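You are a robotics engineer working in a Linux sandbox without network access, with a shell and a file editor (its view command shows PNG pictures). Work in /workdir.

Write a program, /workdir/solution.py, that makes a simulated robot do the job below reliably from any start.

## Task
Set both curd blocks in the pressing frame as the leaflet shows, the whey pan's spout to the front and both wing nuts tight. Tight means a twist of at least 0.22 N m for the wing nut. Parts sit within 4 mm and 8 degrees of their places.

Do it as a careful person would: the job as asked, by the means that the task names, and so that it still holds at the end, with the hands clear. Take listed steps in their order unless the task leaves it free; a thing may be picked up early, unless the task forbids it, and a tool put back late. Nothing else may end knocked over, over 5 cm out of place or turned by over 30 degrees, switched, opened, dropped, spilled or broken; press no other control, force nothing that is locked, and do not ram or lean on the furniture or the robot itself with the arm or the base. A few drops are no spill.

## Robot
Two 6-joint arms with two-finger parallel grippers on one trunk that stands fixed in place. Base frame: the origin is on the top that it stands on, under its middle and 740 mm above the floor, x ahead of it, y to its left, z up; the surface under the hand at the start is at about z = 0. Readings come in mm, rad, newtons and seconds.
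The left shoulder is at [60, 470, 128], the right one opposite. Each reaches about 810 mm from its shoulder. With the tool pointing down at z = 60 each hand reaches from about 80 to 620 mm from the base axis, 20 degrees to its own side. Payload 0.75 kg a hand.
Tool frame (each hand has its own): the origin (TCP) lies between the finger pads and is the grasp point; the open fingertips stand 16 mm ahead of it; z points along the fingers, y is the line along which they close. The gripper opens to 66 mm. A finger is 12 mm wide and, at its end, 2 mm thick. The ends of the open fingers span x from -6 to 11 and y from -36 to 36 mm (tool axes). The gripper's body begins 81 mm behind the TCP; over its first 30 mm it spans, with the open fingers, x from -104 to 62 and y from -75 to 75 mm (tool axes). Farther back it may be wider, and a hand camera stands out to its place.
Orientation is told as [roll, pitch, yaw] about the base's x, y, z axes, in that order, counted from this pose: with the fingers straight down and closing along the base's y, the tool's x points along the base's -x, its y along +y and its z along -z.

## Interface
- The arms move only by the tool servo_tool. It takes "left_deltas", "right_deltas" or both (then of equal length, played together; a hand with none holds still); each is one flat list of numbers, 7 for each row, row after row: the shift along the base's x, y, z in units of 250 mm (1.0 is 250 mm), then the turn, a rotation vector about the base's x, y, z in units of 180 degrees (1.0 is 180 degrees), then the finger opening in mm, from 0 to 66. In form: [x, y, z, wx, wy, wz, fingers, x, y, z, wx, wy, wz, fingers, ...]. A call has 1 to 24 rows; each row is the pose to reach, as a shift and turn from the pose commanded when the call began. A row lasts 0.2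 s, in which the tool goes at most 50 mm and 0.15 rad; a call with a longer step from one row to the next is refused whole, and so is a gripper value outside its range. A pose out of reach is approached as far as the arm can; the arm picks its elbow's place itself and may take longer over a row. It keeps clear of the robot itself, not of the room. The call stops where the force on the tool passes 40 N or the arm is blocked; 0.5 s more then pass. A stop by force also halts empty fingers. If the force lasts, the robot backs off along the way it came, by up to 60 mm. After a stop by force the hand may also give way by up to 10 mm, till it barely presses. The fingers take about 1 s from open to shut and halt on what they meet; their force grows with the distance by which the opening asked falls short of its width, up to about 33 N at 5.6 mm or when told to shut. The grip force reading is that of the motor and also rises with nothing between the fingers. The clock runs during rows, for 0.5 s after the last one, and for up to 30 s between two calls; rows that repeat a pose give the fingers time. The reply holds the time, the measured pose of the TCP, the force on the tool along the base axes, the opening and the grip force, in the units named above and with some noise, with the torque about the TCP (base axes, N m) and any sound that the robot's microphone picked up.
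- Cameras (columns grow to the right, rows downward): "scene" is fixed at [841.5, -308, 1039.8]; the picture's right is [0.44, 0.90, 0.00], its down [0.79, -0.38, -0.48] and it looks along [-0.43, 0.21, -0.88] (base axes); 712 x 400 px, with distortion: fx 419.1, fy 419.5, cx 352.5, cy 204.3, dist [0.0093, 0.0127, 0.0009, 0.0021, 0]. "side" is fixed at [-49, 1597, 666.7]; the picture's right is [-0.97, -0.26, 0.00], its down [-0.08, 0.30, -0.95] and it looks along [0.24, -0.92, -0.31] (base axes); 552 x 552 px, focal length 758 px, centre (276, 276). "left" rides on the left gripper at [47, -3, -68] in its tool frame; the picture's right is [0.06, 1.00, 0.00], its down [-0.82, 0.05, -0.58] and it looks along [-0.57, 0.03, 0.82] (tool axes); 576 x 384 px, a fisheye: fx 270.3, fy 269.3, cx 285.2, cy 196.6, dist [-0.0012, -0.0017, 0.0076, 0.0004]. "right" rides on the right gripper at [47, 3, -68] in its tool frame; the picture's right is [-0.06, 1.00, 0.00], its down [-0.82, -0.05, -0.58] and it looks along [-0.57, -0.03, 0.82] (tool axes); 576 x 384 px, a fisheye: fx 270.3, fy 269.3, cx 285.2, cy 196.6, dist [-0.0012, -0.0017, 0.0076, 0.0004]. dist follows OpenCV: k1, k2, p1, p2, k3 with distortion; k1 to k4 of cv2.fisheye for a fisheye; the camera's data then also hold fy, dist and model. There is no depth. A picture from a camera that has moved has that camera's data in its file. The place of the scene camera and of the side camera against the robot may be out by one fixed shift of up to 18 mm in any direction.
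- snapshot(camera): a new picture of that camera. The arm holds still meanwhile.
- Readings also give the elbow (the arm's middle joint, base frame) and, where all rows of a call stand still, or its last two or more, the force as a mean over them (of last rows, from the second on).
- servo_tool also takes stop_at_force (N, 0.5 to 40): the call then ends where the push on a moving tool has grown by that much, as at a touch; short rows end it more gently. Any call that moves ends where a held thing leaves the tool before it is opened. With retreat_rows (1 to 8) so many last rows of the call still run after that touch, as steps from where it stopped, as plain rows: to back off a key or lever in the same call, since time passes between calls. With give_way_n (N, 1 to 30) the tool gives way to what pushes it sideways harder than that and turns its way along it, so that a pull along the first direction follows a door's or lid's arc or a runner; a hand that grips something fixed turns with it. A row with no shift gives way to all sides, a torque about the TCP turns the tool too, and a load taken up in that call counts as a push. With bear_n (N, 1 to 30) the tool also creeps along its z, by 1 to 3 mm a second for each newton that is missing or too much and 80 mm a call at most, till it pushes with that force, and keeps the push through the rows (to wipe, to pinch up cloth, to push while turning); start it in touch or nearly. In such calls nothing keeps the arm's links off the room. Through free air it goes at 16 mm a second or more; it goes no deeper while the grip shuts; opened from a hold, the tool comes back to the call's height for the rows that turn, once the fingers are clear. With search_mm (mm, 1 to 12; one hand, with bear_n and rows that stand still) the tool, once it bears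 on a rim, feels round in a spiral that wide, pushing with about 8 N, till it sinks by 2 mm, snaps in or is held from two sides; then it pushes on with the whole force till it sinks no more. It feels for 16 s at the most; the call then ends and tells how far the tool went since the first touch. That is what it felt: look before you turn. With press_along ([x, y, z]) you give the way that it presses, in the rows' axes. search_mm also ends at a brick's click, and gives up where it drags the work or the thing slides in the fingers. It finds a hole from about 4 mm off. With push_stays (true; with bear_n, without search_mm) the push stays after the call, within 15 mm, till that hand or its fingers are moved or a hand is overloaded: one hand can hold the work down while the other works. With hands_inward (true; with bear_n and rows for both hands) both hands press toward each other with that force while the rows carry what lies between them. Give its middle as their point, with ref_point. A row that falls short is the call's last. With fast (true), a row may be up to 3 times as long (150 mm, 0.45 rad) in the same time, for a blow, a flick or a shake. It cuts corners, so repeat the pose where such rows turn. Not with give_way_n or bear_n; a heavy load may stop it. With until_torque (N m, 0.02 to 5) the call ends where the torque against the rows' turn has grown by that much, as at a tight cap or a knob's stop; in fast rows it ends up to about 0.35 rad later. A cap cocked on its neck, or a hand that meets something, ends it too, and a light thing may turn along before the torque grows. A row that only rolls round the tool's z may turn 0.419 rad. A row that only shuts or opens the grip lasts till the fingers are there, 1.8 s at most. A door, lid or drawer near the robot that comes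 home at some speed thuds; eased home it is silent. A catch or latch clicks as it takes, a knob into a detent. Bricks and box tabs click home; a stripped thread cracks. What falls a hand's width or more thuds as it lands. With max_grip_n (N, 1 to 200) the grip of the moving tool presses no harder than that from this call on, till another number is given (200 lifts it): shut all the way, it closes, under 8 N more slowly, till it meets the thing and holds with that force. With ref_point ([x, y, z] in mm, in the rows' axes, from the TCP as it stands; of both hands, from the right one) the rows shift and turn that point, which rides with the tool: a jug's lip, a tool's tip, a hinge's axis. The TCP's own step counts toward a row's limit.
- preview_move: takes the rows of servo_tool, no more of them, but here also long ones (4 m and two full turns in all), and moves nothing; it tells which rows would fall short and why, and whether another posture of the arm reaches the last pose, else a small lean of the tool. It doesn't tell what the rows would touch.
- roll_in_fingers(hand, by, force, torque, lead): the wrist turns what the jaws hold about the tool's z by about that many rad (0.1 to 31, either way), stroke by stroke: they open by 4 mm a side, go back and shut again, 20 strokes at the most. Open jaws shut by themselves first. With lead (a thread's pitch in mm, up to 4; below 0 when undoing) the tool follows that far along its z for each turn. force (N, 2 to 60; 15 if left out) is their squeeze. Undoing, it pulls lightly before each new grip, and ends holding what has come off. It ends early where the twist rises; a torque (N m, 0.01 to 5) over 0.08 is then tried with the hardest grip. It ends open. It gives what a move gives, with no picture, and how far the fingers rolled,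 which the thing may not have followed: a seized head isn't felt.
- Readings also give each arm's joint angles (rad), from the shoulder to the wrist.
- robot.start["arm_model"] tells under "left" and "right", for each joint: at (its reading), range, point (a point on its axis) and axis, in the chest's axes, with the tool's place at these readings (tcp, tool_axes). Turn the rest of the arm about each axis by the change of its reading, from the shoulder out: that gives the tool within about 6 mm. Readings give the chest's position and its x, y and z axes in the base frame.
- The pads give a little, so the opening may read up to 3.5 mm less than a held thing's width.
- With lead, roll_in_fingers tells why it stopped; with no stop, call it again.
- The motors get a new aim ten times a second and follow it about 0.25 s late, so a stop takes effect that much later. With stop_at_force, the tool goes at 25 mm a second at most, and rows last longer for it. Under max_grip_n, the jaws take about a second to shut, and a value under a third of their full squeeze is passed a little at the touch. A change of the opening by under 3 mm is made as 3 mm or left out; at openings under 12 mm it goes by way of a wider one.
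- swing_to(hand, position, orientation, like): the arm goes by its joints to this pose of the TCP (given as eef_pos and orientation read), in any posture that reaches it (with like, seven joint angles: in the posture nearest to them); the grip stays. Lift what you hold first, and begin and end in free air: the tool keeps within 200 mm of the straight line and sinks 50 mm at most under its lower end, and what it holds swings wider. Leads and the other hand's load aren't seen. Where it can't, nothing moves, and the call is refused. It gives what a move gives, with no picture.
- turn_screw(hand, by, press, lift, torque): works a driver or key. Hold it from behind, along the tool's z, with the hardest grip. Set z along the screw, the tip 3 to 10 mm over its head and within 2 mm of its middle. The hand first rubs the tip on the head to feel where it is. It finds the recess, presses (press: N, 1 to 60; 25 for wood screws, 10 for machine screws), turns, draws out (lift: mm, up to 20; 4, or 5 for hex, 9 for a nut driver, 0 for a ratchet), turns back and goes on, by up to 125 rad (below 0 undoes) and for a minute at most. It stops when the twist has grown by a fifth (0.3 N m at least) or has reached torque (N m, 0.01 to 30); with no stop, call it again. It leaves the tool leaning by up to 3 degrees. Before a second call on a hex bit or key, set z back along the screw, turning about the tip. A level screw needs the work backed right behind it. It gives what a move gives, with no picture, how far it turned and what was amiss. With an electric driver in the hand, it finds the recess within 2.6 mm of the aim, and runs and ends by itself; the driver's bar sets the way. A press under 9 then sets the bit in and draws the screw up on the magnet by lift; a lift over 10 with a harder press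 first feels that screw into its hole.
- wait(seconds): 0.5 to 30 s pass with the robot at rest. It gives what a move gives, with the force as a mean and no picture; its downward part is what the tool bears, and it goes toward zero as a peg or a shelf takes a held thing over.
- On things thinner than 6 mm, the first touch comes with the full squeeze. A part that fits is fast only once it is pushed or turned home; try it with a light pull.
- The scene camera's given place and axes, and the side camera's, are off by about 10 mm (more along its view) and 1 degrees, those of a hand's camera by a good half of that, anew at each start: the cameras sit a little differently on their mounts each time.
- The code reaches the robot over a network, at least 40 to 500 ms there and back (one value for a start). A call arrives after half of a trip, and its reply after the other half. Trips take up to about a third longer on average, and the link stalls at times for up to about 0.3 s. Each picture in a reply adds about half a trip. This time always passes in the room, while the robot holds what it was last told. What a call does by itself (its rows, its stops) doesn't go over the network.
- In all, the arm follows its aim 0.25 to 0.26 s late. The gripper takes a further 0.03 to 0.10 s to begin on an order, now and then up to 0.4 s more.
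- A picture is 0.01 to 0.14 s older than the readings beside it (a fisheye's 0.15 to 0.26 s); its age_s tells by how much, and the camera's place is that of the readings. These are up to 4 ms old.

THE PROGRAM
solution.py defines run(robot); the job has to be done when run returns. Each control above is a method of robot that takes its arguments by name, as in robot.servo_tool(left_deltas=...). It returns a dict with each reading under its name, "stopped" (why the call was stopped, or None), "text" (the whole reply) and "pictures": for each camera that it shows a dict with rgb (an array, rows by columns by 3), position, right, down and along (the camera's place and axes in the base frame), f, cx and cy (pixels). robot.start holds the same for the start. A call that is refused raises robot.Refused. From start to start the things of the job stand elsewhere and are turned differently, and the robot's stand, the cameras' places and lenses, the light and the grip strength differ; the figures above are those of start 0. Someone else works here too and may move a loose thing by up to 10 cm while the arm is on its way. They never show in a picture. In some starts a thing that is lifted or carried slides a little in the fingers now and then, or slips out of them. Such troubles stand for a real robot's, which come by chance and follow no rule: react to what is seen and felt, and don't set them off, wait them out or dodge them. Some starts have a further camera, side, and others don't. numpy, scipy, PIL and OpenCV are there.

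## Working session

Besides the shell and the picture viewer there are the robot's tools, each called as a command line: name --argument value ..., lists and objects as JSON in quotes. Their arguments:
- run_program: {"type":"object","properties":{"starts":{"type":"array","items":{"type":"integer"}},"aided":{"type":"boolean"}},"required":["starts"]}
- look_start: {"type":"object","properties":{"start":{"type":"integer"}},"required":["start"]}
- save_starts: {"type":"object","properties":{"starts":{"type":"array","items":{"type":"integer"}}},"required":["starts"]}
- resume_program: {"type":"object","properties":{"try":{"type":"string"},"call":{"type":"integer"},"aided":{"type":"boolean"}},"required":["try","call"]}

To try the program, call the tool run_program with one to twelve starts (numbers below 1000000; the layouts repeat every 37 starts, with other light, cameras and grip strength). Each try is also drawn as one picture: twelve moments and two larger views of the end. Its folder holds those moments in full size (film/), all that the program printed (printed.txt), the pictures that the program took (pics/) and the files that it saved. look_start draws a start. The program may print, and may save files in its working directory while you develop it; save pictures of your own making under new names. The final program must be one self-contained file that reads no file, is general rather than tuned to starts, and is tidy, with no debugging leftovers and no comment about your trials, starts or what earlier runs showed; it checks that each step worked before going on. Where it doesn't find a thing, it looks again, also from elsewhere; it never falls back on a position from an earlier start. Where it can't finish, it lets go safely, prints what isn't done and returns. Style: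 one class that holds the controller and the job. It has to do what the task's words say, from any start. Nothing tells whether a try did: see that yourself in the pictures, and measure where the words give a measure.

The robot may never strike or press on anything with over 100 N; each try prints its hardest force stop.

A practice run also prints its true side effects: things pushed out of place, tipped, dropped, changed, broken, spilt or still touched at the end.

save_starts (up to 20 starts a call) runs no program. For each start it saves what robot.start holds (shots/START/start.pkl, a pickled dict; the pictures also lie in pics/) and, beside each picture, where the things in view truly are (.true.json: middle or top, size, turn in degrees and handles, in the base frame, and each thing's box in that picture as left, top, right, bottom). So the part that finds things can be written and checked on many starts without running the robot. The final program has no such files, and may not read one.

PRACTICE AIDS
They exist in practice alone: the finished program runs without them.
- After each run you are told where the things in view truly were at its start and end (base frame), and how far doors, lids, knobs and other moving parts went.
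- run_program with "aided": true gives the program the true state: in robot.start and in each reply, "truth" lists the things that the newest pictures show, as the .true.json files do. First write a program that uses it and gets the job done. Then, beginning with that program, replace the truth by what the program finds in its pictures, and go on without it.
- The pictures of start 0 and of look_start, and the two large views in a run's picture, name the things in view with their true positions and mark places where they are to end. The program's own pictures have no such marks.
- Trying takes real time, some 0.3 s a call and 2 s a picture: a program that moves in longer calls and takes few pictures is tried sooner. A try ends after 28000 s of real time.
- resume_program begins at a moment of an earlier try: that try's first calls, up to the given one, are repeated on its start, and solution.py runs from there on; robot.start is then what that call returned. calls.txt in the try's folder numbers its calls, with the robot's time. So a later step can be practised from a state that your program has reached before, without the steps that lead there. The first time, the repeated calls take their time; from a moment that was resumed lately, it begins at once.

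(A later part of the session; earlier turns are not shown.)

View /workdir/runs/044_start77/film.png

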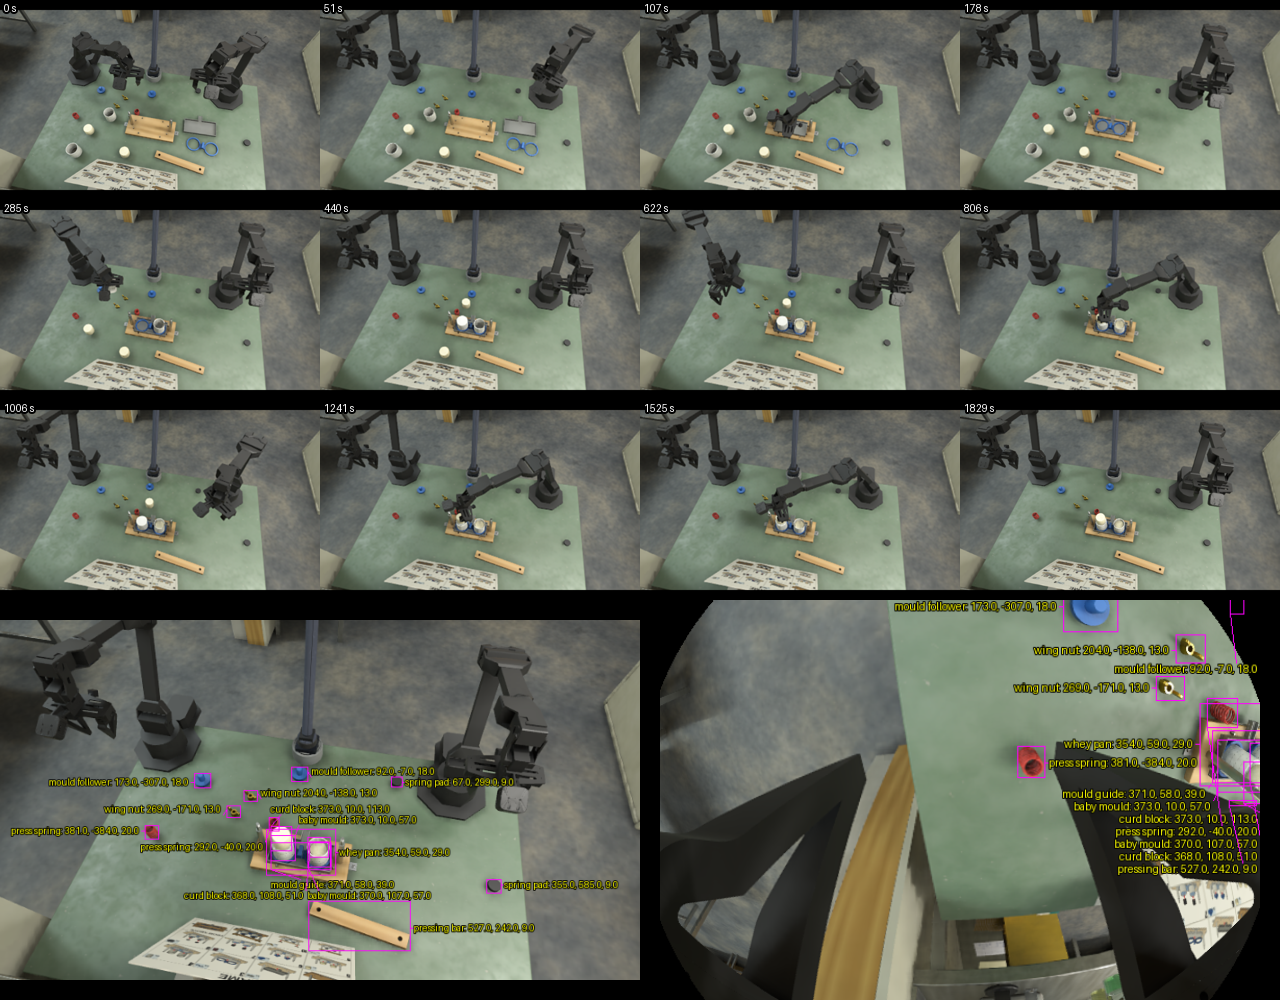

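View /workdir/runs/044_start81/film.png

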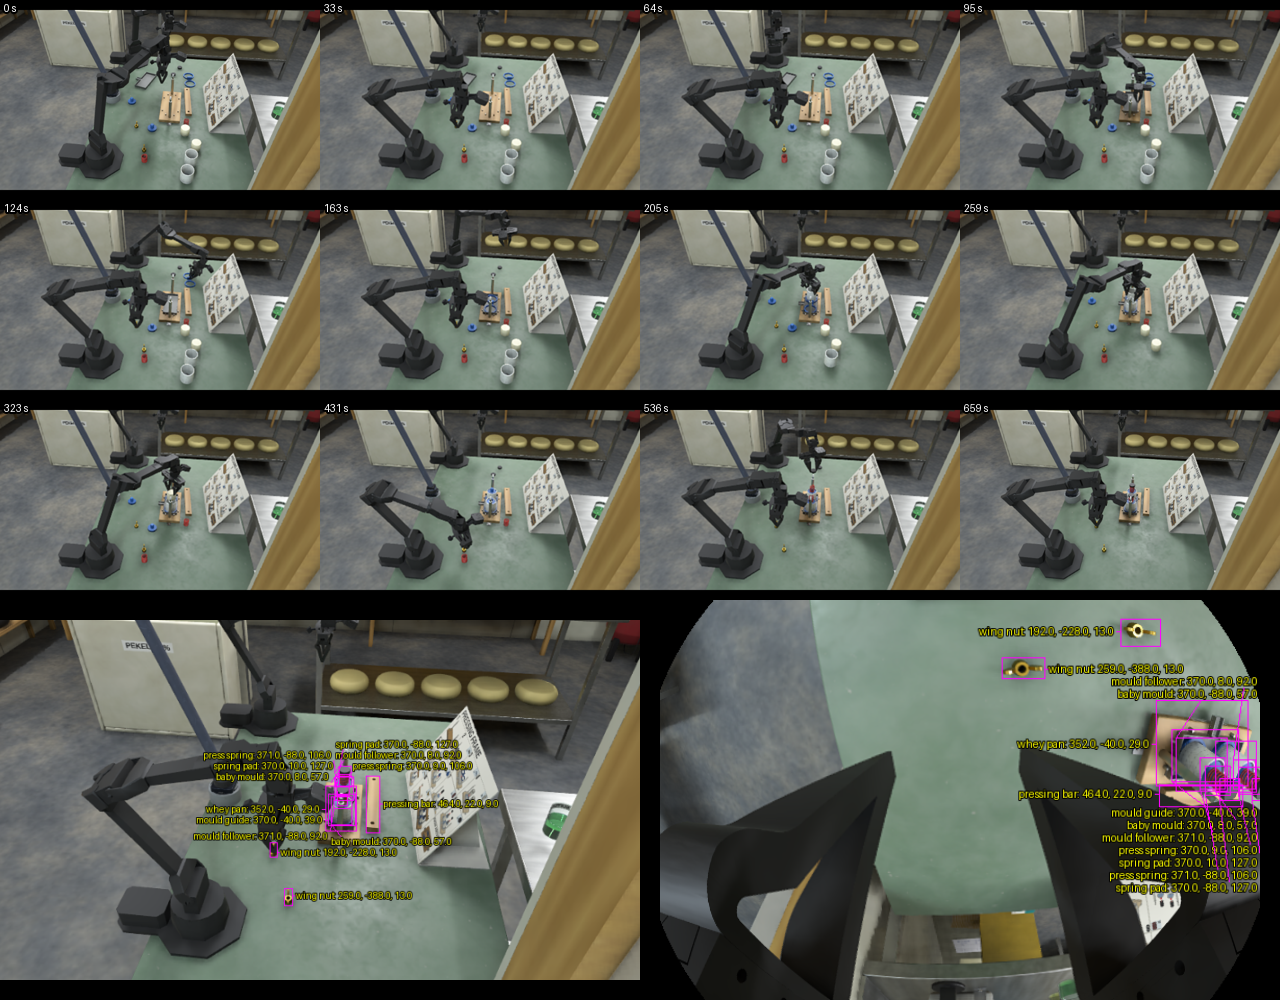

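```bash
cd /workdir; cat src/1_helpers.py src/2_models.py
```

```text
"""Sets two curd blocks in the cheese pressing frame, as its leaflet shows.

The hand cameras match the outlines of the parts against solid models. One Kalman filter
holds the poses of all parts together with the errors of the arms and of the camera mounts.
Each part is taken with a grip planned against those models, lined up over its seat by sight,
lowered, let go and checked. Lengths are in mm, angles in rad.
"""
import contextlib
import itertools
from types import SimpleNamespace as Record

import cv2
import numpy as np
from scipy.spatial import ConvexHull
from scipy.spatial.transform import Rotation

# ---------------------------------------------------------------- rigid motions

X_AXIS, Y_AXIS, Z_AXIS = np.eye(3)


def pose(position=(0, 0, 0), rotation=np.eye(3)):
    result = np.eye(4)
    result[:3, :3], result[:3, 3] = rotation, position
    return result


def shift(x=0.0, y=0.0, z=0.0):
    return pose((x, y, z))


def turn(axis, angle=1.0):
    return pose(rotation=cv2.Rodrigues(np.asarray(axis, float) * angle)[0])


def inverse(frame):
    return pose(-frame[:3, 3] @ frame[:3, :3], frame[:3, :3].T)


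def carry(frame, points):
    return points @ frame[:3, :3].T + frame[:3, 3]


def nudged(frame, change):
    """The frame shifted by change[:3] and turned about its own origin by change[3:]."""
    return pose(frame[:3, 3] + change[:3], turn(change[3:])[:3, :3] @ frame[:3, :3])


def difference(goal, frame):
    """The change that nudges frame onto goal."""
    spin = Rotation.from_matrix(goal[:3, :3] @ frame[:3, :3].T).as_rotvec()
    return np.r_[goal[:3, 3] - frame[:3, 3], spin]


def steps_between(start, goal, distance, angle):
    """Poses along the straight way from start to goal, at most so far apart."""
    change = difference(goal, start)
    count = int(max(np.linalg.norm(change[:3]) / distance, np.linalg.norm(change[3:]) / angle)) + 1
    return [nudged(start, change * (k + 1) / count) for k in range(count)]


def cross_matrix(v):
    return np.array([[0, -v[2], v[1]], [v[2], 0, -v[0]], [-v[1], v[0], 0]])


def unit(v):
    return v / (np.linalg.norm(v, axis=-1, keepdims=True) + 1e-12)


def heading(frame):
    return np.arctan2(frame[1, 0] - frame[0, 1], frame[0, 0] + frame[1, 1])


def lean(frame):
    return np.arccos(np.clip(frame[2, 2], -1, 1))


def wrapped(angle, period=2 * np.pi):
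    return (angle + period / 2) % period - period / 2


# ---------------------------------------------------------------- solids

TABLE, WOOD, STEEL, BLUE, WHITE, CREAM, RED, BLACK, BRASS, SHINY, OTHER = range(11)


def bounded(points, **fields):
    middle = (points.min(0) + points.max(0)) / 2
    size = np.linalg.norm(points - middle, axis=1).max()
    return Record(points=points, middle=middle, size=size, **fields)


def hull(points, material):
    """A convex solid, with its faces as planes and its edges with the two faces at each."""
    points = np.array(points, float)
    shell = ConvexHull(points)
    ends, faces = [], []
    for i, neighbours in enumerate(shell.neighbors):
        for corner, j in enumerate(neighbours):
            if j > i and shell.equations[i, :3] @ shell.equations[j, :3] < 0.9999:
                ends.append(points[np.delete(shell.simplices[i], corner)])
                faces.append(shell.equations[[i, j]])
    return bounded(points, material=material, radius=None, ends=np.array(ends),
                   faces=np.array(faces), planes=np.unique(shell.equations.round(6), axis=0))


def box(xs, ys, zs, material, bevel=0.0):
    corners = np.array(list(itertools.product(xs, ys, zs)), float)
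    inward = np.sign(corners.mean(0) - corners) * bevel
    return hull(np.vstack([corners + inward * keep for keep in 1 - np.eye(3)]), material)


def tube(radius, zs, material, bore=0.0, at=(0, 0)):
    """An upright cylinder, hollow if it has a bore."""
    angles = np.arange(12) * np.pi / 6
    rim = at + radius * np.c_[np.cos(angles), np.sin(angles)]
    points = np.vstack([np.c_[rim, np.full(12, z)] for z in zs])
    return bounded(points, material=material, radius=radius, bore=bore, zs=zs,
                   at=np.array(at, float))


def chamfered(radius, zs, material, bevel, at=(0, 0)):
    return [tube(radius, (zs[0] + bevel, zs[1] - bevel), material, at=at),
            tube(radius - bevel, zs, material, at=at)]


def shape(solids, ragged=0.0, distinct=np.inf, **fields):
    """A body of several solids, whose upper and lower edges may be uneven by ragged. Its outline
    stands out against the background up to the height distinct."""
    points = np.vstack([solid.points for solid in solids])
    return bounded(points, solids=solids, ragged=ragged, distinct=distinct, **fields)


def circle_span(radius, start, rays):
    a, b = (rays[:, :2] ** 2).sum(1) + 1e-12, rays[:, :2] @ start
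    square = b * b - a * (start @ start - radius ** 2)
    root = np.sqrt(np.maximum(square, 0))
    return np.where(square > 0, (-b - root) / a, 1e9), np.where(square > 0, (root - b) / a, -1e9)


def ray_span(solid, eye, rays):
    """Where each ray enters and leaves the solid; it misses if it leaves first."""
    if solid.radius is None:
        slope = rays @ solid.planes[:, :3].T + 1e-12
        reach = -(solid.planes[:, :3] @ eye + solid.planes[:, 3]) / slope
        return np.where(slope < 0, reach, -1e9).max(1), np.where(slope > 0, reach, 1e9).min(1)
    caps = (np.array(solid.zs)[:, None] - eye[2]) / (rays[:, 2] + 1e-12)
    enter, leave = circle_span(solid.radius, eye[:2] - solid.at, rays)
    enter, leave = np.maximum(enter, caps.min(0)), np.minimum(leave, caps.max(0))
    if solid.bore:
        near, far = circle_span(solid.bore, eye[:2] - solid.at, rays)
        enter = np.where((near <= enter) & (enter <= far), far, enter)
    return enter, leave


def aimed_at(ball, eye, rays):
    way = ball.middle - eye
    square = way @ way - ball.size ** 2
    return np.nonzero(rays @ way > (np.sqrt(square) if square > 0 else -1e9))[0]


def cast(eye, rays, bodies):
    """For each ray the material that it meets first, and which of the (shape, pose) bodies."""
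    depth = eye[2] / np.maximum(-rays[:, 2], 1e-6)
    material, owner = np.full(len(rays), TABLE), np.full(len(rays), -1)
    for number, (form, frame) in enumerate(bodies):
        start, ways = carry(inverse(frame), eye), rays @ frame[:3, :3]
        near = aimed_at(form, start, ways)
        ways = ways[near]
        for solid in form.solids if len(near) else ():
            some = aimed_at(solid, start, ways)
            if len(some):
                enter, leave = ray_span(solid, start, ways[some])
                hit = (0 < enter) & (enter < leave) & (enter < depth[near[some]])
                which = near[some[hit]]
                depth[which], material[which], owner[which] = enter[hit], solid.material, number
    return material, owner


def silhouette(solid, eye, spacing):
    """Points on the solid's outline as seen from eye, with tangents and outward directions."""
    pieces, lines = [], []
    if solid.radius is None:
        front = solid.faces[..., :3] @ eye + solid.faces[..., 3] > 0
        edge = front[:, 0] != front[:, 1]
        lines = list(zip(solid.ends[edge], solid.faces[edge, :, :3].sum(1)))
    else:
        for radius, sign in ((solid.radius, 1), (solid.bore, -1))[:2 if solid.bore else 1]:
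            angles = np.linspace(0, 2 * np.pi, max(8, int(6.3 * radius / spacing)), False)
            out = np.c_[np.cos(angles), np.sin(angles), 0 * angles]
            for z, cap in zip(solid.zs, (-Z_AXIS, Z_AXIS)):
                points = np.r_[solid.at, z] + radius * out
                edge = (sign * ((eye - points) * out).sum(1) > 0) != ((eye - points) @ cap > 0)
                along = out[edge][:, [1, 0, 2]] * (-1, 1, 0)
                pieces.append(np.c_[points[edge], along, sign * out[edge] + cap])
        way = eye[:2] - solid.at
        for side in (-1, 1) if np.hypot(*way) > solid.radius else ():
            angle = np.arctan2(way[1], way[0]) + side * np.arccos(solid.radius / np.hypot(*way))
            out = np.array([np.cos(angle), np.sin(angle), 0])
            lines.append((np.array([(*solid.at, z) for z in solid.zs]) + solid.radius * out, out))
    for (first, last), out in lines:
        length = np.linalg.norm(last - first)
        count = int(length / spacing + 0.6)
        piece = np.empty((count, 9))
        piece[:, :3] = first + (last - first) * (np.arange(count)[:, None] + 0.5) / max(count, 1)
        piece[:, 3:6], piece[:, 6:] = (last - first) / length, out
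        pieces.append(piece)
    return np.vstack(pieces + [np.empty((0, 9))])


def solid_distance(solid, points):
    """How far the points are outside the solid; a little too small beside its corners."""
    if solid.radius is None:
        return (points @ solid.planes[:, :3].T + solid.planes[:, 3]).max(1)
    radial = np.hypot(points[:, 0] - solid.at[0], points[:, 1] - solid.at[1])
    side = np.maximum(radial - solid.radius, solid.bore - radial if solid.bore else -1e9)
    return np.maximum(side, np.maximum(solid.zs[0] - points[:, 2], points[:, 2] - solid.zs[1]))


def obstacles(bodies):
    """The solids of the (shape, pose) bodies, each with the box that holds it."""
    parts = [(solid, frame) for form, frame in bodies for solid in form.solids]
    corners = [carry(frame, solid.points) for solid, frame in parts]
    return Record(parts=[(solid, inverse(frame)) for solid, frame in parts],
                  low=np.array([points.min(0) for points in corners]) - 2,
                  high=np.array([points.max(0) for points in corners]) + 2)


def clearance(points, around, enough):
    """The least distance of the points from the obstacles around, at most enough."""
    planes = np.ascontiguousarray(points.T)
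    gaps = np.maximum(around.low - planes.max(1), planes.min(1) - around.high).max(1)
    for index in np.argsort(gaps):
        if gaps[index] >= enough:
            break
        low, high = around.low[index, :, None], around.high[index, :, None]
        near = np.maximum(low - planes, planes - high).max(0) < enough
        if near.any():
            solid, view = around.parts[index]
            enough = min(enough, solid_distance(solid, carry(view, points[near])).min())
    return enough


def skin(solids, spacing):
    """Points spread over the surfaces of the solids."""
    points = []
    for solid in solids:
        low, high = solid.points.min(0), solid.points.max(0)
        axes = [np.linspace(a, b, int((b - a) / spacing) + 2) for a, b in zip(low, high)]
        grid = np.stack(np.meshgrid(*axes), -1).reshape(-1, 3)
        depth = solid_distance(solid, grid)
        points += [grid[(depth < 0.01) & (depth > -spacing * 0.7)], solid.points]
        for first, last in solid.ends if solid.radius is None else ():
            points.append(np.linspace(first, last, int(np.linalg.norm(last - first) / spacing) + 2))
    return np.unique(np.vstack(points).round(1), axis=0)


# ---------------------------------------------------------------- the things on the table

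SIDES = (-1, 1)
STUD_Y, SHOULDER_Z, BAR_TOP, STUD_TOP = 108.0, 136.5, 154.5, 167.0
RING_Y = 48.0
WING = ((9, 2.5), (18.5, 7), (25, 17.7), (23, 24.5), (15, 25), (8, 13))

# Each part has its origin under its middle, with y along its length. Its outline repeats after
# a turn by period, which is 0 for round parts.
SHAPES = {
    'frame': shape(
        [box((-60, 60), (-135, 135), (0, 20), WOOD, 2)]
        + [tube(radius, zs, SHINY, at=(0, side * STUD_Y)) for side in SIDES
           for radius, zs in ((8, (20, SHOULDER_Z)), (4.9, (SHOULDER_Z, STUD_TOP - 1.5)),
                              (4.2, (STUD_TOP - 1.5, STUD_TOP)))]
        + [tube(3, (20, 29), SHINY, at=(a * x, b * y))
           for x, y in ((46, 60), (24, 94)) for a in SIDES for b in SIDES],
        count=1, period=np.pi),
    'leaflet': shape(
        [box((-93, 96), (-210, 210), (0, 3), WHITE),
         hull([(x, side * 210, z) for side in SIDES
               for x, z in ((-96, 2), (-93, 0), (93, 265), (96, 263))], WHITE),
         hull([(x, side * 130, z) for side in SIDES
               for x, z in ((-90, 0), (85, 245), (85, 0))], OTHER)],
        distinct=70, count=1, period=2 * np.pi),
    'pan': shape(
        [box((-39, 39), (-87, 87), (0, 4), STEEL), box((39, 41), (-89, 89), (0, 18), STEEL),
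         box((-75, -39), (-9, 9), (0, 2), STEEL)]
        + [box(xs, (side * y0, side * y1), (0, top), STEEL) for side in SIDES
           for xs, y0, y1, top in (((-39, 39), 87, 89, 18), ((-41, -39), 9, 89, 18),
                                   ((-75, -41), 9, 11, 11))],
        count=1, period=2 * np.pi),
    'bar': shape(
        [box((-18, 18), (-128, 128), (0, 18), WOOD, 1)]
        + [tube(6, (-0.05, 18.05), OTHER, at=(0, side * STUD_Y)) for side in SIDES],
        count=1, period=np.pi),
    'guide': shape(
        [tube(37, (0, 9), BLUE, 31, (0, side * RING_Y)) for side in SIDES]
        + [box((-12, 12), (-16, 16), (0, 9), BLUE), box((-15, 15), (-5.3, 5.3), (9, 30), BLUE)],
        count=1, period=np.pi),
    'mould': shape([tube(29.5, (0, 66), WHITE, 27), tube(27, (0, 4), WHITE)], count=2, period=0),
    'curd': shape(chamfered(24.5, (0, 46), CREAM, 2), count=2, period=0),
    'follower': shape([tube(25, (0, 12), BLUE)] + chamfered(9.5, (9, 36), BLUE, 1),
                      count=2, period=0),
    'spring': shape([tube(14, (4, 37.5), RED, 11)], ragged=2.0, count=2, period=0),
    'pad': shape([tube(17, (8, 18), BLACK), tube(10, (0, 8), BLACK)], count=2, period=0),
    'nut': shape(
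        [tube(radius, (0, top), BRASS, 5.5) for radius, top in ((9, 13.5), (10, 6.8), (11.1, 1.5))]
        + [hull([(x, side * y, z) for x in (-2.4, 2.4) for y, z in WING], BRASS) for side in SIDES],
        count=2, period=np.pi),
}
TABLE_TOP = ((-40, -650), (780, 650))

# How each part is handled. A grip is a point of the part, the direction along which the fingers
# close, counted from its y, and its width there. Rims are the heights over its place at which the
# part may catch on its way down, with so much play to the side. It is let go at the height drop.
# A nut is threaded with its first two grips only; the others serve to move it to a handier place.
ACROSS = np.pi / 2
HANDLING = {kind: Record(grips=grips, force=force, sag=sag, rims=rims, drop=drop, play=play)
            for kind, grips, force, sag, rims, drop, play in (
    ('pan', [((40, 0, 11), side * ACROSS, 2) for side in SIDES], 200, 0.010, [9], 0, 2),
    ('guide', [((0, 0, 19), 0, 10.6), ((0, 0, 19), ACROSS, 30)], 20, 0.001, [14], 0, 2),
    ('mould', [((0, 0, 50), 0, 59)], 12, 0.001, [9], 0, 1.5),
    ('curd', [((0, 0, 42), 0, 49)], 4, 0.003, [62], 31, 2.5),
    ('follower', [((0, 0, 29), 0, 19)], 15, 0.001, [16], 1.5, 2),
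    ('spring', [((0, 0, 28), 0, 28)], 12, 0.001, [24], 2, 1.5),
    ('pad', [((0, 0, 13), 0, 34)], 12, 0.001, [8], 1, 1),
    ('bar', [((0, 0, 10), ACROSS, 36)], 200, 0.004, [30.5, 19], 1, 1),
    ('nut', [((0, 0, 10), ACROSS + side * np.pi / 8, 18.6) for side in SIDES]
     + [((0, 17, 17), side * ACROSS, 4.8) for side in SIDES]
     + [((0, 0, 18), 0, 49)], 25, 0.001, [3], -1.2, 1.3))}
SKINS = {kind: skin(SHAPES[kind].solids, 8) for kind in HANDLING}
SOLES = {kind: points[points[:, 2] < points[:, 2].min() + 2] * (1, 1, 0)
         for kind, points in SKINS.items()}

# For parts that can topple: the angles about their y at which they then rest, and the height
# and the width at which they are gripped along their y to be stood up again.
TOPPLING = {kind: Record(rests=np.radians(rests), height=height, width=width)
            for kind, rests, height, width in (
    ('mould', [90], 33, 59), ('curd', [90], 23, 49), ('follower', [123], 6, 50),
    ('spring', [90], 20, 28), ('pad', [49, 90, 180], 13, 34), ('nut', [100], 19, 49))}


def on_table(spots):
    return np.all((spots > TABLE_TOP[0]) & (spots < TABLE_TOP[1]), -1)


def squeezed_curd(opening):
    """A curd block as it looks between fingers that are so far apart."""
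    angles = np.arange(32) * np.pi / 16
    oval = np.c_[np.cos(angles), np.sin(angles) * min((opening + 1) / 49, 1)]
    rims = [np.c_[radius * oval, np.full(32, z)]
            for radius, z in ((22.5, 0), (24.5, 2), (24.5, 44), (22.5, 46))]
    return shape([hull(np.vstack(rims), CREAM)], period=0)


def resting(kind, angle):
    """The pose of a part that lies on the table at this angle, its middle over the origin."""
    frame = turn(Y_AXIS, angle) @ shift(*-SHAPES[kind].middle)
    return shift(z=-carry(frame, SHAPES[kind].points)[:, 2].min()) @ frame


def raised(angle):
    """The angle at which a toppled part is put down next: upright, or a quarter turn nearer."""
    return angle - np.sign(angle) * ACROSS if abs(angle) > 1.66 else 0.0


def toppled(frame):
    return lean(frame) > 0.4


# ---------------------------------------------------------------- the robot

SHOULDERS = {'left': (60, 470, 128), 'right': (60, -470, 128)}
JOINT_SIGNS = {'left': (-1, 1, 1, -1, 1, -1), 'right': (1, 1, 1, 1, 1, 1)}
LINKS = ((0, 0, 0), (0, 0, 0), (59.55, 0, 300), (0, 0, 300), (0, 0, 0), (0, 0, 0))
JOINT_AXES = (Z_AXIS, Y_AXIS, Y_AXIS, Z_AXIS, Y_AXIS, Z_AXIS)
WRIST_TO_TOOL = 199.8
JOINT_RANGE = np.array([(-2.6, 2.6), (-1.7, 1.2), (0.42, 3.0), (-1.3, 1.3), (0.35, 2.16),
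                        (-3.0, 3.0)])
DOWNWARD = turn(Y_AXIS, np.pi)
FULL_OPENING = 66.0
FIXTURES = shape([tube(40, (0, 80), OTHER, at=(20, 0)), tube(22, (80, 900), OTHER, at=(20, 0))]
                 + [tube(radius, (0, top), OTHER, at=SHOULDERS[side][:2]) for side in SHOULDERS
                    for radius, top in ((100, 12), (65, 170))])
# The robot refuses to bring a hand nearer than this to the foot of its arm.
NO_GO = {side: tube(115, (0, 88), OTHER, at=SHOULDERS[side][:2]) for side in SHOULDERS}

# The fingers, with y counted outward from the gripping face, and the rest of the hand.
FINGER_SECTIONS = ((16, -1, 9.2, 0, 1.5), (-30, -16.6, 18.2, 4, 20.7), (-50, -25, 26, 5, 30))
FINGERS = {side: shape(
    [hull([(x, side * y, z) for z, x0, x1, y0, y1 in FINGER_SECTIONS
           for x in (x0, x1) for y in (y0, y1)], OTHER),
     box((-26, 28), (side * 1, side * 32), (-76, -44), OTHER, 4)]) for side in SIDES}
FINGER_EDGES = (((-0.8, -0.2, 15.6), (9.2, 0, 16), 1, 8),
                ((-0.8, -0.2, 15.6), (-16.6, 3.96, -30), -1, 24),
                ((9.2, 0.28, 16), (15.5, 14.6, -16.2), 1, 18))
PALM = shape([box(*spans, OTHER) for spans in (
    ((-112, -55), (-27, 27), (-145, -98)), ((-55, -30), (-20, 20), (-142, -120)),
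    ((-30, 30), (-20, 20), (-145, -75)), ((-24, 24), (-77, 77), (-103, -74)),
    ((30, 70), (-14, 14), (-102, -70)), ((-36, 36), (-36, 36), (-236, -145)))])
FINGER_SKINS = {side: skin(FINGERS[side].solids, 7) for side in SIDES}
PALM_SKIN = skin(PALM.solids, 14)
LIMB = shape([box((-28, 28), (-32, 32), (-300, 0), OTHER)])
FOREARM_SKIN = skin(LIMB.solids, 28)
PAD_MIDDLE = np.array([3.5, 0, 10])
LONGEST_REACH = 596.0

# A joint turns only once its motor's aim leads it by its sag, plus or minus its friction. These
# are the first guesses of both, the doubt about them, and the scatter from move to move.
LEADS = np.array([(0, 3), (-19, 16), (-6, 7), (0, 1.7), (0, 3.8), (0, 2)]) * 1e-3
LEAD_DOUBT = np.array([(0.5, 1.2), (7, 5), (3, 2), (0.5, 0.7), (1.5, 1.5), (0.5, 0.7)]) * 1e-3
LEAD_SCATTER = np.array([2, 3, 4, 2.5, 4, 3]) * 1e-3


def finger_points(opening):
    return np.vstack([FINGER_SKINS[side] + (0, side * opening / 2, 0) for side in SIDES])


def ways_to_hold(kind):
    """Poses of the tool in the part's axes, leaning about the line along which it closes."""
    grips, own = [], obstacles([(SHAPES[kind], np.eye(4))])
    for number, (point, angle, width) in enumerate(HANDLING[kind].grips):
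        opening = min(width + 15, FULL_OPENING)
        hand = np.vstack([PALM_SKIN, finger_points(opening)])
        for tilt in np.radians(np.arange(-48, 49, 8)):
            tool = (shift(*point) @ turn(Z_AXIS, angle) @ turn(Y_AXIS, tilt) @ DOWNWARD
                    @ shift(*-PAD_MIDDLE))
            for rise in range(5):
                if clearance(carry(shift(z=rise) @ tool, hand), own, 2) > 0.9:
                    grips.append(Record(tool=shift(z=rise) @ tool, width=width, opening=opening,
                                        axial=not tilt and number < 2, give=5 * (kind == 'curd'),
                                        cost=0.6 * abs(tilt) + 1.2 * tilt ** 2 + 0.1 * number))
                    break
    return sorted(grips, key=lambda grip: grip.cost)


def ways_to_right(kind):
    """Poses of the tool in the axes of a toppled part, from all round its y."""
    width, point = TOPPLING[kind].width, shift(z=TOPPLING[kind].height)
    return [Record(tool=point @ turn(Y_AXIS, tilt) @ DOWNWARD @ shift(*-PAD_MIDDLE - back * Z_AXIS),
                   width=width, opening=min(width + 15, FULL_OPENING), cost=0.1 * back,
                   give=5 * (kind == 'curd'))
            for back in (0, 2, 5) for tilt in np.radians(np.arange(-180, 180, 9))]


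GRIPS = {kind: ways_to_hold(kind) for kind in HANDLING}
RIGHTING_GRIPS = {kind: ways_to_right(kind) for kind in TOPPLING}


def chain(side, joints):
    """The frame of each link, and last that of the tool."""
    frames = [pose(SHOULDERS[side])]
    for link, axis, angle in zip(LINKS, JOINT_AXES, joints):
        frames.append(frames[-1] @ pose(link) @ turn(axis, angle))
    return frames[1:] + [frames[-1] @ shift(z=WRIST_TO_TOOL)]


def joint_twists(frames):
    """What a turn of each joint does to the tool, as columns (motion at the origin, turn)."""
    axes = np.array([frame[:3, :3] @ axis for frame, axis in zip(frames, JOINT_AXES)])
    return np.c_[np.cross([frame[:3, 3] for frame in frames[:6]], axes), axes].T


def solve_joints(side, tool):
    """The joint angles for a pose of the tool, with the arm stretched if it is out of reach."""
    wrist = tool[:3, 3] - WRIST_TO_TOOL * tool[:3, 2] - SHOULDERS[side]
    upper, fore = np.hypot(LINKS[2][0], LINKS[2][2]), LINKS[3][2]
    kink, waist = np.arctan2(LINKS[2][0], LINKS[2][2]), np.arctan2(wrist[1], wrist[0])
    bend = np.arccos(np.clip((wrist @ wrist - upper ** 2 - fore ** 2) / (2 * upper * fore), -1, 1))
    pitch = (np.arctan2(np.hypot(wrist[0], wrist[1]), wrist[2])
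             - np.arctan2(fore * np.sin(bend), upper + fore * np.cos(bend)))
    rest = (turn(Z_AXIS, waist) @ turn(Y_AXIS, pitch + bend)).T @ tool
    return np.array([waist, pitch - kink, bend + kink, np.arctan2(rest[1, 2], rest[0, 2]),
                     lean(rest), np.arctan2(rest[2, 1], -rest[2, 0])])


def joint_loads(side, joints):
    """For each joint the factors on its sag and on its friction in this posture."""
    reach = np.linalg.norm(chain(side, joints)[4][:2, 3] - SHOULDERS[side][:2])
    factors = np.ones((6, 2))
    factors[1] = (reach - 60) / 340, (reach + 120) / 520
    return factors


def reachable(side, frame, grip=np.eye(4)):
    """The frame, leaning outward if the arm cannot otherwise have its tool at this grip on it."""
    for _ in range(6):
        tool = frame @ grip
        wrist = tool[:3, 3] - WRIST_TO_TOOL * tool[:3, 2] - SHOULDERS[side]
        angle = max((np.linalg.norm(wrist) - LONGEST_REACH) / WRIST_TO_TOOL,
                    solve_joints(side, tool)[4] - 2.08)
        if angle < 0.001:
            break
        frame = nudged(frame, np.r_[0, 0, 0, unit(np.cross(tool[:3, 2], wrist)) * min(angle, 0.3)])
    return frame


def nearest_posture(side, frame, grip=np.eye(4)):
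    joints = solve_joints(side, reachable(side, frame, grip) @ grip)
    return np.clip(joints, JOINT_RANGE[:, 0] + 0.05, JOINT_RANGE[:, 1] - 0.05)


def within_range(joints, margin=0.0):
    return bool(np.all((joints > JOINT_RANGE[:, 0] + margin)
                       & (joints < JOINT_RANGE[:, 1] - margin)))


# ---------------------------------------------------------------- pictures

# Material and weight, then mean and spread of log brightness, log red/green and log blue/green,
# all counted from the colour of the table.
COLOURS = (
    (TABLE, .65, (-.1, 0, 0), (.2, .026, .03)),
    (TABLE, .25, (.12, .03, .03), (.15, .028, .03)),
    (TABLE, .1, (-.6, -.02, -.03), (.3, .035, .045)),
    (WOOD, .2, (-.6, .33, -.35), (.28, .04, .07)),
    (WOOD, .45, (.14, .29, -.2), (.2, .035, .05)),
    (WOOD, .35, (.3, .23, -.13), (.15, .055, .045)),
    (STEEL, .25, (-.6, .09, .08), (.35, .035, .04)),
    (STEEL, .75, (.08, .1, .115), (.22, .025, .027)),
    (BLUE, .6, (-.38, -.39, .62), (.3, .09, .07)),
    (BLUE, .4, (-.07, -.23, .5), (.22, .09, .08)),
    (WHITE, .2, (-.35, .11, .08), (.3, .028, .035)),
    (WHITE, .8, (.3, .11, .1), (.19, .028, .035)),
    (CREAM, .45, (.2, .14, -.04), (.25, .028, .04)),
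    (CREAM, .55, (.56, .11, .11), (.14, .03, .065)),
    (RED, .7, (-.6, .97, .04), (.25, .12, .06)),
    (RED, .3, (-.45, .7, .06), (.2, .17, .06)),
    (BLACK, .4, (-1.1, .11, .12), (.35, .045, .05)),
    (BLACK, .6, (-.4, .12, .14), (.24, .026, .028)),
    (BRASS, .5, (-.97, .28, -.99), (.33, .07, .22)),
    (BRASS, .5, (-.24, .23, -.53), (.3, .065, .2)),
    (SHINY, 1, (-.35, .1, .05), (.55, .07, .1)),
)
ANY_COLOUR = 3.0
IMAGE_CIRCLE = 281
CELL = 4


def project(lens, points):
    """The fisheye's pixels for points in the camera's axes."""
    radial = np.hypot(points[..., 0], points[..., 1]) + 1e-9
    angle = np.arctan2(radial, points[..., 2])
    square = np.minimum(angle ** 2, 2.0)
    scale = angle * (1 + square * np.polyval(lens['dist'][3::-1], square)) / radial
    return points[..., :2] * scale[..., None] * (lens['f'], lens['fy']) + (lens['cx'], lens['cy'])


def pixel_rays(lens, pixels):
    focal = np.array([lens['f'], lens['fy']])
    plane = (pixels - (lens['cx'], lens['cy'])) / focal
    for _ in range(3):
        angle = np.linalg.norm(plane, axis=-1, keepdims=True) + 1e-9
        rays = np.concatenate([plane * np.sin(angle) / angle, np.cos(angle)], -1)
        plane = plane + (pixels - project(lens, rays)) / focal
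    return rays


def camera_frame(picture):
    left, _, right = np.linalg.svd(np.array([picture[k] for k in ('right', 'down', 'along')]).T)
    return pose(picture['position'], left @ right)


def colour_features(rgb):
    logs = np.log(cv2.GaussianBlur(rgb.astype(np.float32), (0, 0), 0.7) + 4)
    return np.dstack([logs.mean(2), logs[..., 0] - logs[..., 1], logs[..., 2] - logs[..., 1]])


def likelihoods(features):
    """For each material how likely each pixel's colour is."""
    result = np.zeros((OTHER + 1,) + features.shape[:2], np.float32)
    planes = np.ascontiguousarray(np.moveaxis(features, 2, 0), np.float32)
    for material, weight, mean, spread in COLOURS:
        square = sum(np.square((plane - m) / s) for plane, m, s in zip(planes, mean, spread))
        result[material] += float(weight / np.prod(spread)) / np.square(np.square(1 + square / 5))
    result[OTHER] = ANY_COLOUR
    return result


def contrast(shot, first, second, pixels):
    """From 1 where the pixels show the first material to -1 where they show the second."""
    column, row = np.rint(np.moveaxis(pixels, -1, 0)).astype(int)
    height, width = shot.image.shape[:2]
    row, column = np.clip(row, 0, height - 1), np.clip(column, 0, width - 1)
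    first, second = shot.likely[first, row, column], shot.likely[second, row, column]
    return (first - second) / (first + second + ANY_COLOUR)


def in_view(shot, pixels):
    """Which pixels lie in the picture and are not covered by the fingers."""
    column, row = (np.moveaxis(pixels, -1, 0) // CELL).astype(int)
    height, width = shot.open.shape
    return shot.open[np.clip(row, 0, height - 1), np.clip(column, 0, width - 1)]


def sharp_edges(shot, pixels, normals, by_hue):
    """How far along each normal the nearest steep change of colour lies, to a part of a pixel.
    Where by_hue is set, changes between shades of grey do not count."""
    steps = np.arange(-3.5, 3.6, 0.5)
    where = (pixels[:, None] + normals[:, None] * steps[:, None]).astype(np.float32)
    colours = cv2.remap(shot.image, where, None, cv2.INTER_LINEAR, borderMode=cv2.BORDER_REPLICATE)
    change = colours[:, 11] - colours[:, 3]
    change = unit(change - np.outer(change @ shot.grey * by_hue, shot.grey))
    slope = ((colours[:, 2:] - colours[:, :-2]) * change[:, None]).sum(2)
    peak = slope[:, 3:10].argmax(1) + 3
    window = peak[:, None] + np.arange(-3, 4)
    slope = np.take_along_axis(slope, window, 1)
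    weight = np.maximum(slope - 0.5 * slope[:, 3:4], 0) + 1e-6
    return (weight * steps[window + 1]).sum(1) / weight.sum(1)


def match_edges(shot, outline, reach):
    """Seeks, along each normal of the outline, the step from its inner to its outer material."""
    steps = np.arange(-reach - 3, reach + 4)
    where = outline.pixels[:, None] + outline.normals[:, None] * steps[:, None]
    sign = contrast(shot, outline.inner[:, None], outline.outer[:, None], where)
    band = sign[:, :-2] + sign[:, 1:-1] + sign[:, 2:]
    score, steps = (band[:, :-4] - band[:, 4:]) / 6, steps[3:-3]
    best = (score * np.exp(-0.25 * (steps / reach) ** 2)).argmax(1)
    outline.score = score[np.arange(len(best)), best]
    rough = outline.pixels + outline.normals * steps[best, None]
    pair = np.sort([outline.inner, outline.outer], 0)
    by_hue = (pair[0] < STEEL) & (pair[1] == STEEL) | (pair[0] == BLUE) & (pair[1] == WHITE)
    fine = sharp_edges(shot, rough, outline.normals, by_hue)
    outline.found = rough + outline.normals * fine[:, None]
```

```bash
cd /workdir; cat src/4_motion.py src/5_plan.py
```

```text
    # ------------------------------------------------------------ motion

    def command(self, arm, aims, opening, **options):
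        """Sends poses of the tool, one a row, and keeps track of what the motors are aimed at.
        Gives the reason if the move was stopped."""
        arm.fingers = opening
        for first in range(0, len(aims), 24):
            rows = [np.r_[difference(aim, arm.aim) / ROW_UNITS, opening]
                    for aim in aims[first:first + 24]]
            reply = self.robot.servo_tool(
                **{arm.side + '_deltas': np.concatenate(rows).tolist()}, **options)
            self.take_readings(reply)
            arm.aim = aims[first + len(rows) - 1]
            if 'now the measured' in reply['text']:
                arm.aim = arm.reading
            stopped = reply['stopped'] or 'out of reach' in reply['text'] and 'out of reach'
            arm.adrift = arm.adrift or bool(stopped)
            if arm.load and opening == 0 and (arm.opening < arm.least_width
                                              or 'left the tool' in reply['text']):
                raise Slipped
            if stopped:
                return stopped
        return None

    def relax(self, arm):
        """Aims the motors where their joints rest without pulling against their friction.
        After a stop their aim is not known, and only a move to a given pose settles it."""
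        joints = solve_joints(arm.side, arm.reading)
        joints += (joint_loads(arm.side, joints) * arm.leads)[:, 0]
        joints = np.clip(joints, *JOINT_RANGE.T)
        aim = chain(arm.side, joints)[6]
        if not arm.adrift:
            self.command(arm, [aim], arm.fingers)
            return
        angles = Rotation.from_matrix((aim @ DOWNWARD)[:3, :3]).as_euler('xyz')
        try:
            self.take_readings(self.robot.swing_to(
                hand=arm.side, position=aim[:3, 3].tolist(), orientation=angles.tolist(),
                like=np.insert(joints * JOINT_SIGNS[arm.side], 2, 0).tolist()))
            arm.aim, arm.adrift = aim, False
        except self.robot.Refused:
            pass

    def follow(self, arm, postures, hold=1, touching=False, **options):
        """Plays true postures, one a row, with each motor's aim leading by its joint's friction."""
        if arm.adrift:
            self.relax(arm)
        targets = [posture - self.joint_errors(arm) for posture in postures]
        targets = [solve_joints(arm.side, arm.reading)] + targets + targets[-1:] * hold
        lead, aims = solve_joints(arm.side, arm.aim) - targets[0], [arm.aim]
        for before, after in zip(targets, targets[1:]):
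            sag, friction = (joint_loads(arm.side, after) * arm.leads).T
            lead = np.clip(lead + 20 * (after - before), sag - friction, sag + friction)
            for target in [before] * (len(aims) == 1) + [after]:
                aims += steps_between(aims[-1], chain(arm.side, target + lead)[6], 48, 0.145)
        stopped = self.command(arm, aims[1:], arm.fingers, **options)
        if not stopped and not touching:
            way = (lead - sag) / friction
            self.learn_leads(arm, np.where(np.abs(way) > 0.9, np.sign(way), 0))
        return stopped

    @staticmethod
    def learn_leads(arm, ways):
        """Corrects the sag and friction of the joints that were last turning, by their ways.
        A lead far beyond them shows that the motors are not aimed as believed."""
        reached = solve_joints(arm.side, arm.reading)
        leads, factors = solve_joints(arm.side, arm.aim) - reached, joint_loads(arm.side, reached)
        sag, friction = (factors * arm.leads).T
        arm.adrift = np.any(np.abs(leads - sag) > friction + 0.018)
        for joint in np.nonzero(ways)[0]:
            row = factors[joint] * (1, ways[joint])
            doubt = arm.lead_doubt[joint] + np.diag(0.1 * LEAD_DOUBT[joint]) ** 2
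            spread = row @ doubt @ row + LEAD_SCATTER[joint] ** 2
            bound = 3 * np.sqrt(spread)
            surprise = np.clip(leads[joint] - row @ arm.leads[joint], -bound, bound)
            arm.leads[joint] += doubt @ row * surprise / spread
            arm.leads[joint, 1] = max(arm.leads[joint, 1], 0.3 * LEADS[joint, 1])
            arm.lead_doubt[joint] = doubt - np.outer(doubt @ row, doubt @ row) / spread

    @staticmethod
    def paced(side, postures, pace):
        """Postures a row apart along a path, starting and ending gently; pace is in mm a row."""
        postures = np.vstack([np.linspace(a, b, int(np.abs(b - a).max() / 0.1) + 1, False)
                              for a, b in zip(postures, postures[1:])] + [postures[-1]])
        tools = [chain(side, posture)[-1] for posture in postures]
        steps = np.array([difference(b, a) for a, b in zip(tools, tools[1:])])
        rows = np.maximum(np.linalg.norm(steps[:, :3], axis=1) / pace,
                          np.linalg.norm(steps[:, 3:], axis=1) / 0.11)
        rows = np.r_[0, np.cumsum(rows + 1e-6)]
        count = int(rows[-1]) + (3 if rows[-1] > 1 else 1)
        speeds = np.minimum(np.minimum(np.arange(count) + 1, count - np.arange(count)), 3)
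        marks = np.cumsum(speeds) / speeds.sum() * rows[-1]
        return np.array([np.interp(marks, rows, angles) for angles in postures.T]).T

    def travel(self, arm, *legs, **options):
        """Moves along legs of (postures, pace), slowing down between them."""
        rows = [self.posture(arm)]
        for postures, pace in legs:
            if len(postures):
                rows += list(self.paced(arm.side, [rows[-1], *postures], pace))
        return self.follow(arm, rows[1:], **options) if rows[1:] else None

    def glide(self, arm, goal, pace=12, **options):
        """Moves the tool to a pose along a straight line."""
        tools = steps_between(self.pose_of(arm), goal, 15, 0.08)
        return self.travel(arm, ([solve_joints(arm.side, tool) for tool in tools], pace), **options)

    def roll(self, arm, angle, opening, step=0.39, **options):
        """Sets the fingers, then turns the last joint alone to this angle, by step a row."""
        change = angle - solve_joints(arm.side, arm.aim)[5]
        count = int(abs(change) / step) + 1
        aims = [arm.aim @ turn(Z_AXIS, change * k / count) for k in range(count + 1)]
        size = min(int(3.1 / step), 24)
        for first in range(0, count + 1, size):
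            if self.command(arm, aims[first:first + size], opening, **options):
                return True
        return False

    def set_fingers(self, arm, opening, **options):
        return self.command(arm, [arm.aim] * 2, opening, **options)

    @staticmethod
    def outlook(arm, azimuth, radius, roll, tilt=-0.2):
        """A pose of the tool over the table, with the azimuth counted toward the other arm."""
        inward = 1 if arm.side == 'right' else -1
        return (shift(*SHOULDERS[arm.side][:2]) @ turn(Z_AXIS, inward * azimuth)
                @ shift(radius, 0, 290) @ turn(Z_AXIS, inward * roll) @ turn(Y_AXIS, -tilt)
                @ DOWNWARD)

    # ------------------------------------------------------------ planning

    @staticmethod
    def room(side, posture, opening, around, enough, load=None, floor=0.0, factor=1.0):
        """How far the arm, and the points of its load, stay from the obstacles, the floor and the
        zone round its own foot. The distance from the floor counts so many times."""
        links = chain(side, posture)
        fingers = carry(links[6], finger_points(opening))
        palm = carry(links[6], PALM_SKIN)
        groups = [(fingers if load is None else np.vstack([fingers, carry(links[6], load)]), 0),
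                  (palm, 6), (carry(links[3], FOREARM_SKIN), 20)]
        enough = min(enough, solid_distance(NO_GO[side], np.vstack([fingers, palm])).min())
        for points, allowance in groups:
            enough = min(enough, factor * (points[:, 2].min() - floor - allowance))
            enough = clearance(points, around, enough + allowance) - allowance
        return enough

    def load_points(self, arm):
        return arm.load and carry(self.local_pose(arm.load), SKINS[arm.load.kind])

    def route(self, arm, goal, last_opening=None):
        """A free way to a posture: out of the tight spot, across above the loose things, and in.
        Gives these three legs. The fingers may have another opening on the last."""
        around, load = obstacles(self.bodies(arm, arm.load)), self.load_points(arm)
        first_opening = max(arm.opening, arm.fingers)

        def room(posture, enough, floor=TALLEST_PART, opening=first_opening):
            return self.room(arm.side, posture, opening, around, enough, load, floor)

        def free(first, last, margin):
            part, sweep = 0.0, np.abs(last - first) @ (700, 700, 500, 250, 250, 130) + 1
            while part < 1:
                gap = room(first + (last - first) * part, margin + 50)
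                if gap < margin:
                    return False
                part += (gap - margin + min(margin, 14)) / sweep
            return True

        def exits(posture, opening, margin):
            tool = chain(arm.side, posture)[6]
            need = min(0.7 * room(posture, 12, 0, opening) - 0.5, 7)
            inward = unit((SHOULDERS[arm.side] - tool[:3, 3]) * (1, 1, 0))

            def climb(steps, start, length):
                for up in range(0, 301, 15):
                    steps = steps + [nearest_posture(arm.side, shift(z=up) @ start)] * (up > 0)
                    if up and room(steps[-1], 8, 0, opening) < need:
                        return
                    if room(steps[-1], margin) >= margin:
                        yield length + up, steps
                    if length or up not in (0, 15, 60):
                        continue
                    for way in (inward, -X_AXIS, X_AXIS):
                        row = [nearest_posture(arm.side, shift(*way * step + Z_AXIS * up) @ tool)
                               for step in range(20, 121, 20)]
                        if all(room(step, 8, 0, opening) >= max(need, 6) for step in row):
                            aside = climb(steps + row, chain(arm.side, row[-1])[6], up + 150)
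                            yield from itertools.islice(aside, 0, 9, 4)

            return climb([posture], tool, 0)

        for margin in (22, 12, 6):
            ends = [sorted(exits(*end, margin), key=lambda way: way[0]) for end in (
                (self.posture(arm), first_opening), (goal, last_opening or first_opening))]
            pairs = sorted(itertools.product(*(ways[:1] + ways[2::2] for ways in ends)),
                           key=lambda pair: pair[0][0] + pair[1][0])
            for (_, out), (_, back) in pairs:
                if free(out[-1], back[-1], margin):
                    return out[1:], back[-1:], back[-2::-1]
        return None

    def strain(self, arm, tool):
        """How awkward a pose of the tool is for the arm; infinite if it cannot be had."""
        joints = solve_joints(arm.side, tool) - self.joint_errors(arm)
        if not within_range(joints, 0.08):
            return np.inf
        return (2 * max(0.95 - joints[2], 0) + 3 * max(0.7 - joints[2], 0)
                + 2 * max(0.7 - joints[4], 0) + 0.3 * abs(joints[3]) + 0.04 * joints[5] ** 2)

    def stance(self, arm, thing, frame, grip, heights, around, limit):
        """The best turn of the thing, among those that look alike, for the hand to work at these
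        heights over its pose. Gives its cost and that turn, or None if it exceeds the limit."""
        options = []
        step = np.pi if toppled(frame) else thing.shape.period or np.pi / 12
        for angle in np.arange(0, 2 * np.pi - 0.01, step):
            tool = frame @ turn(Z_AXIS, angle) @ grip.tool
            options.append((self.strain(arm, shift(z=heights[-1]) @ tool), angle, tool))
        best = limit, None
        for cost, angle, tool in sorted(options, key=lambda option: option[0]):
            if cost >= best[0]:
                break
            gap = 14
            for height in heights:
                posture = solve_joints(arm.side, shift(z=height) @ tool)
                gap = self.room(arm.side, posture, grip.opening, around, gap, factor=4)
                if gap < 1.5 or cost + 0.012 * (14 - gap) ** 2 >= best[0]:
                    break
            else:
                best = cost + 0.012 * (14 - gap) ** 2, angle
        return best

    def surroundings(self, thing):
        return obstacles([(other.shape, self.pose_of(other)) for other in self.known()
                          if other is not thing] + [(FIXTURES, np.eye(4))])

    def plan_move(self, thing, source, seat, limit=5.0):
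        """The cheapest arm and grip that take the thing from a pose to a seat, or None.
        Those that have failed with this thing before cost more."""
        best, around, hover = None, self.surroundings(thing), seat.rims[0] + 15
        grips = (RIGHTING_GRIPS if toppled(source) else GRIPS)[thing.kind]
        for grip, arm in itertools.product(grips, self.arms):
            failed = [plan.grip is grip for plan in thing.failures if plan.arm is arm]
            base = grip.cost + min(0.2 * len(failed), 0.8) + 0.4 * sum(failed)
            target = self.seat_pose(seat)
            if seat.threaded:
                target = shift(z=-hover) @ reachable(arm.side, shift(z=hover) @ target, grip.tool)
                base += LEAN_COST * lean(target) if grip.axial else np.inf
            cost, start = self.stance(arm, thing, source, grip, (0, 15, APPROACH), around,
                                      limit - base)
            if start is not None:
                more, end = self.stance(arm, thing, target, grip, (seat.drop, hover), around,
                                        limit - base - cost)
                if end is not None:
                    limit = base + cost + more
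                    best = Record(thing=thing, arm=arm, grip=grip, start=start, end=end,
                                  seat=seat, cost=limit)
        return best

    def seat_pose(self, seat):
        return self.pose_of(seat.on) @ seat.place

    def free_seats(self, thing, rest=0.0):
        """Places on the table, well apart, where the thing could be put down, its top leaning
        away from the robot by the angle rest; the roomiest and handiest first."""
        around, places, seats = self.surroundings(thing), [], []
        yaws = (-0.8, 0.8) if rest else np.arange(0, thing.shape.period or 0.1, np.pi / 4)
        for x, y, yaw in itertools.product(range(110, 480, 30), range(-330, 331, 30), yaws):
            place = shift(x, y) @ turn(Z_AXIS, yaw) @ resting(thing.kind, rest)
            gap = clearance(carry(place, SKINS[thing.kind]), around, 55)
            if gap > 22:
                places.append((0.01 * np.hypot(x - 210, 0.7 * y) - 0.03 * gap, place))
        for _, place in sorted(places, key=lambda entry: entry[0]):
            if all(np.linalg.norm(difference(place, seat.place) * (1, 1, 1, 0, 0, 80)) > 55
                   for seat in seats):
                seats.append(Record(on=None, place=place, rims=[0], drop=0, play=8, threaded=False))
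                yield seats[-1]

    def plan_relay(self, thing, seat, limit, rest=0.0):
        """A move to a free place from which the thing can be taken on to its seat, or None."""
        best, kind = None, thing.kind
        for number, stop in enumerate(self.free_seats(thing, rest)):
            if rest:
                seat = Record(**vars(stop))
                seat.place = stop.place @ inverse(resting(kind, rest)) @ resting(kind, raised(rest))
            onward = Record(cost=0) if rest > 0 else self.plan_move(thing, stop.place, seat, limit)
            first = onward and self.plan_move(thing, self.pose_of(thing), stop, limit - onward.cost)
            if first:
                best, limit = first, first.cost + onward.cost
            if number > (5 if best else 25):
                break
        return best

    def lying_about(self):
        return [thing for thing in self.known()
                if thing.kind in HANDLING and thing.parent is None and thing.trust > 0]

    def is_blocked(self, seat, kind):
        """Whether a loose thing of another kind stands where a part of this kind is to go."""
        points = carry(self.seat_pose(seat), SKINS[kind])
        return any(clearance(points, obstacles([(other.shape, self.pose_of(other))]), 3) < 3
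                   for other in self.lying_about() if other.kind != kind)

    def plan(self, things, seat):
        """The next move toward having one of the things on the seat, or None. A toppled thing
        is stood up on the table, a quarter turn at a time, or first laid top toward the robot."""
        if self.is_blocked(seat, things[0].kind):
            return None
        upright = [thing for thing in things if not toppled(self.pose_of(thing))]
        plans = [self.plan_move(thing, self.pose_of(thing), seat) for thing in upright]
        best = min(filter(None, plans), key=lambda plan: plan.cost, default=None)
        if best and best.cost < RELAY_COST + 0.6:
            return best
        for thing in upright:
            relay = self.plan_relay(thing, seat, best.cost - RELAY_COST if best else 8.0)
            if relay:
                return relay
        for thing in things:
            angle = lean(self.pose_of(thing))
            if thing.kind in TOPPLING and toppled(self.pose_of(thing)):
                best = (best or self.plan_relay(thing, seat, 6.0, raised(angle))
                        or self.plan_relay(thing, seat, 8.0, -angle))
        return best

    def plan_clearing(self, things, seat):
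        """A move that takes away the loose thing that crowds the things or the seat most."""
        def gap(other, frame):
            poses = [self.pose_of(thing) for thing in things if thing is not other]
            busy = obstacles([(things[0].shape, at) for at in poses + [self.seat_pose(seat)]])
            return clearance(carry(frame, SKINS[other.kind]), busy, 100)

        near = [other for other in self.lying_about() if gap(other, self.pose_of(other)) < 80]
        for other in sorted(near, key=lambda other: gap(other, self.pose_of(other))):
            for stop in itertools.islice(self.free_seats(other), 30):
                plan = gap(other, stop.place) > 90 and self.plan_move(
                    other, self.pose_of(other), stop)
                if plan:
                    return plan
        return None
```

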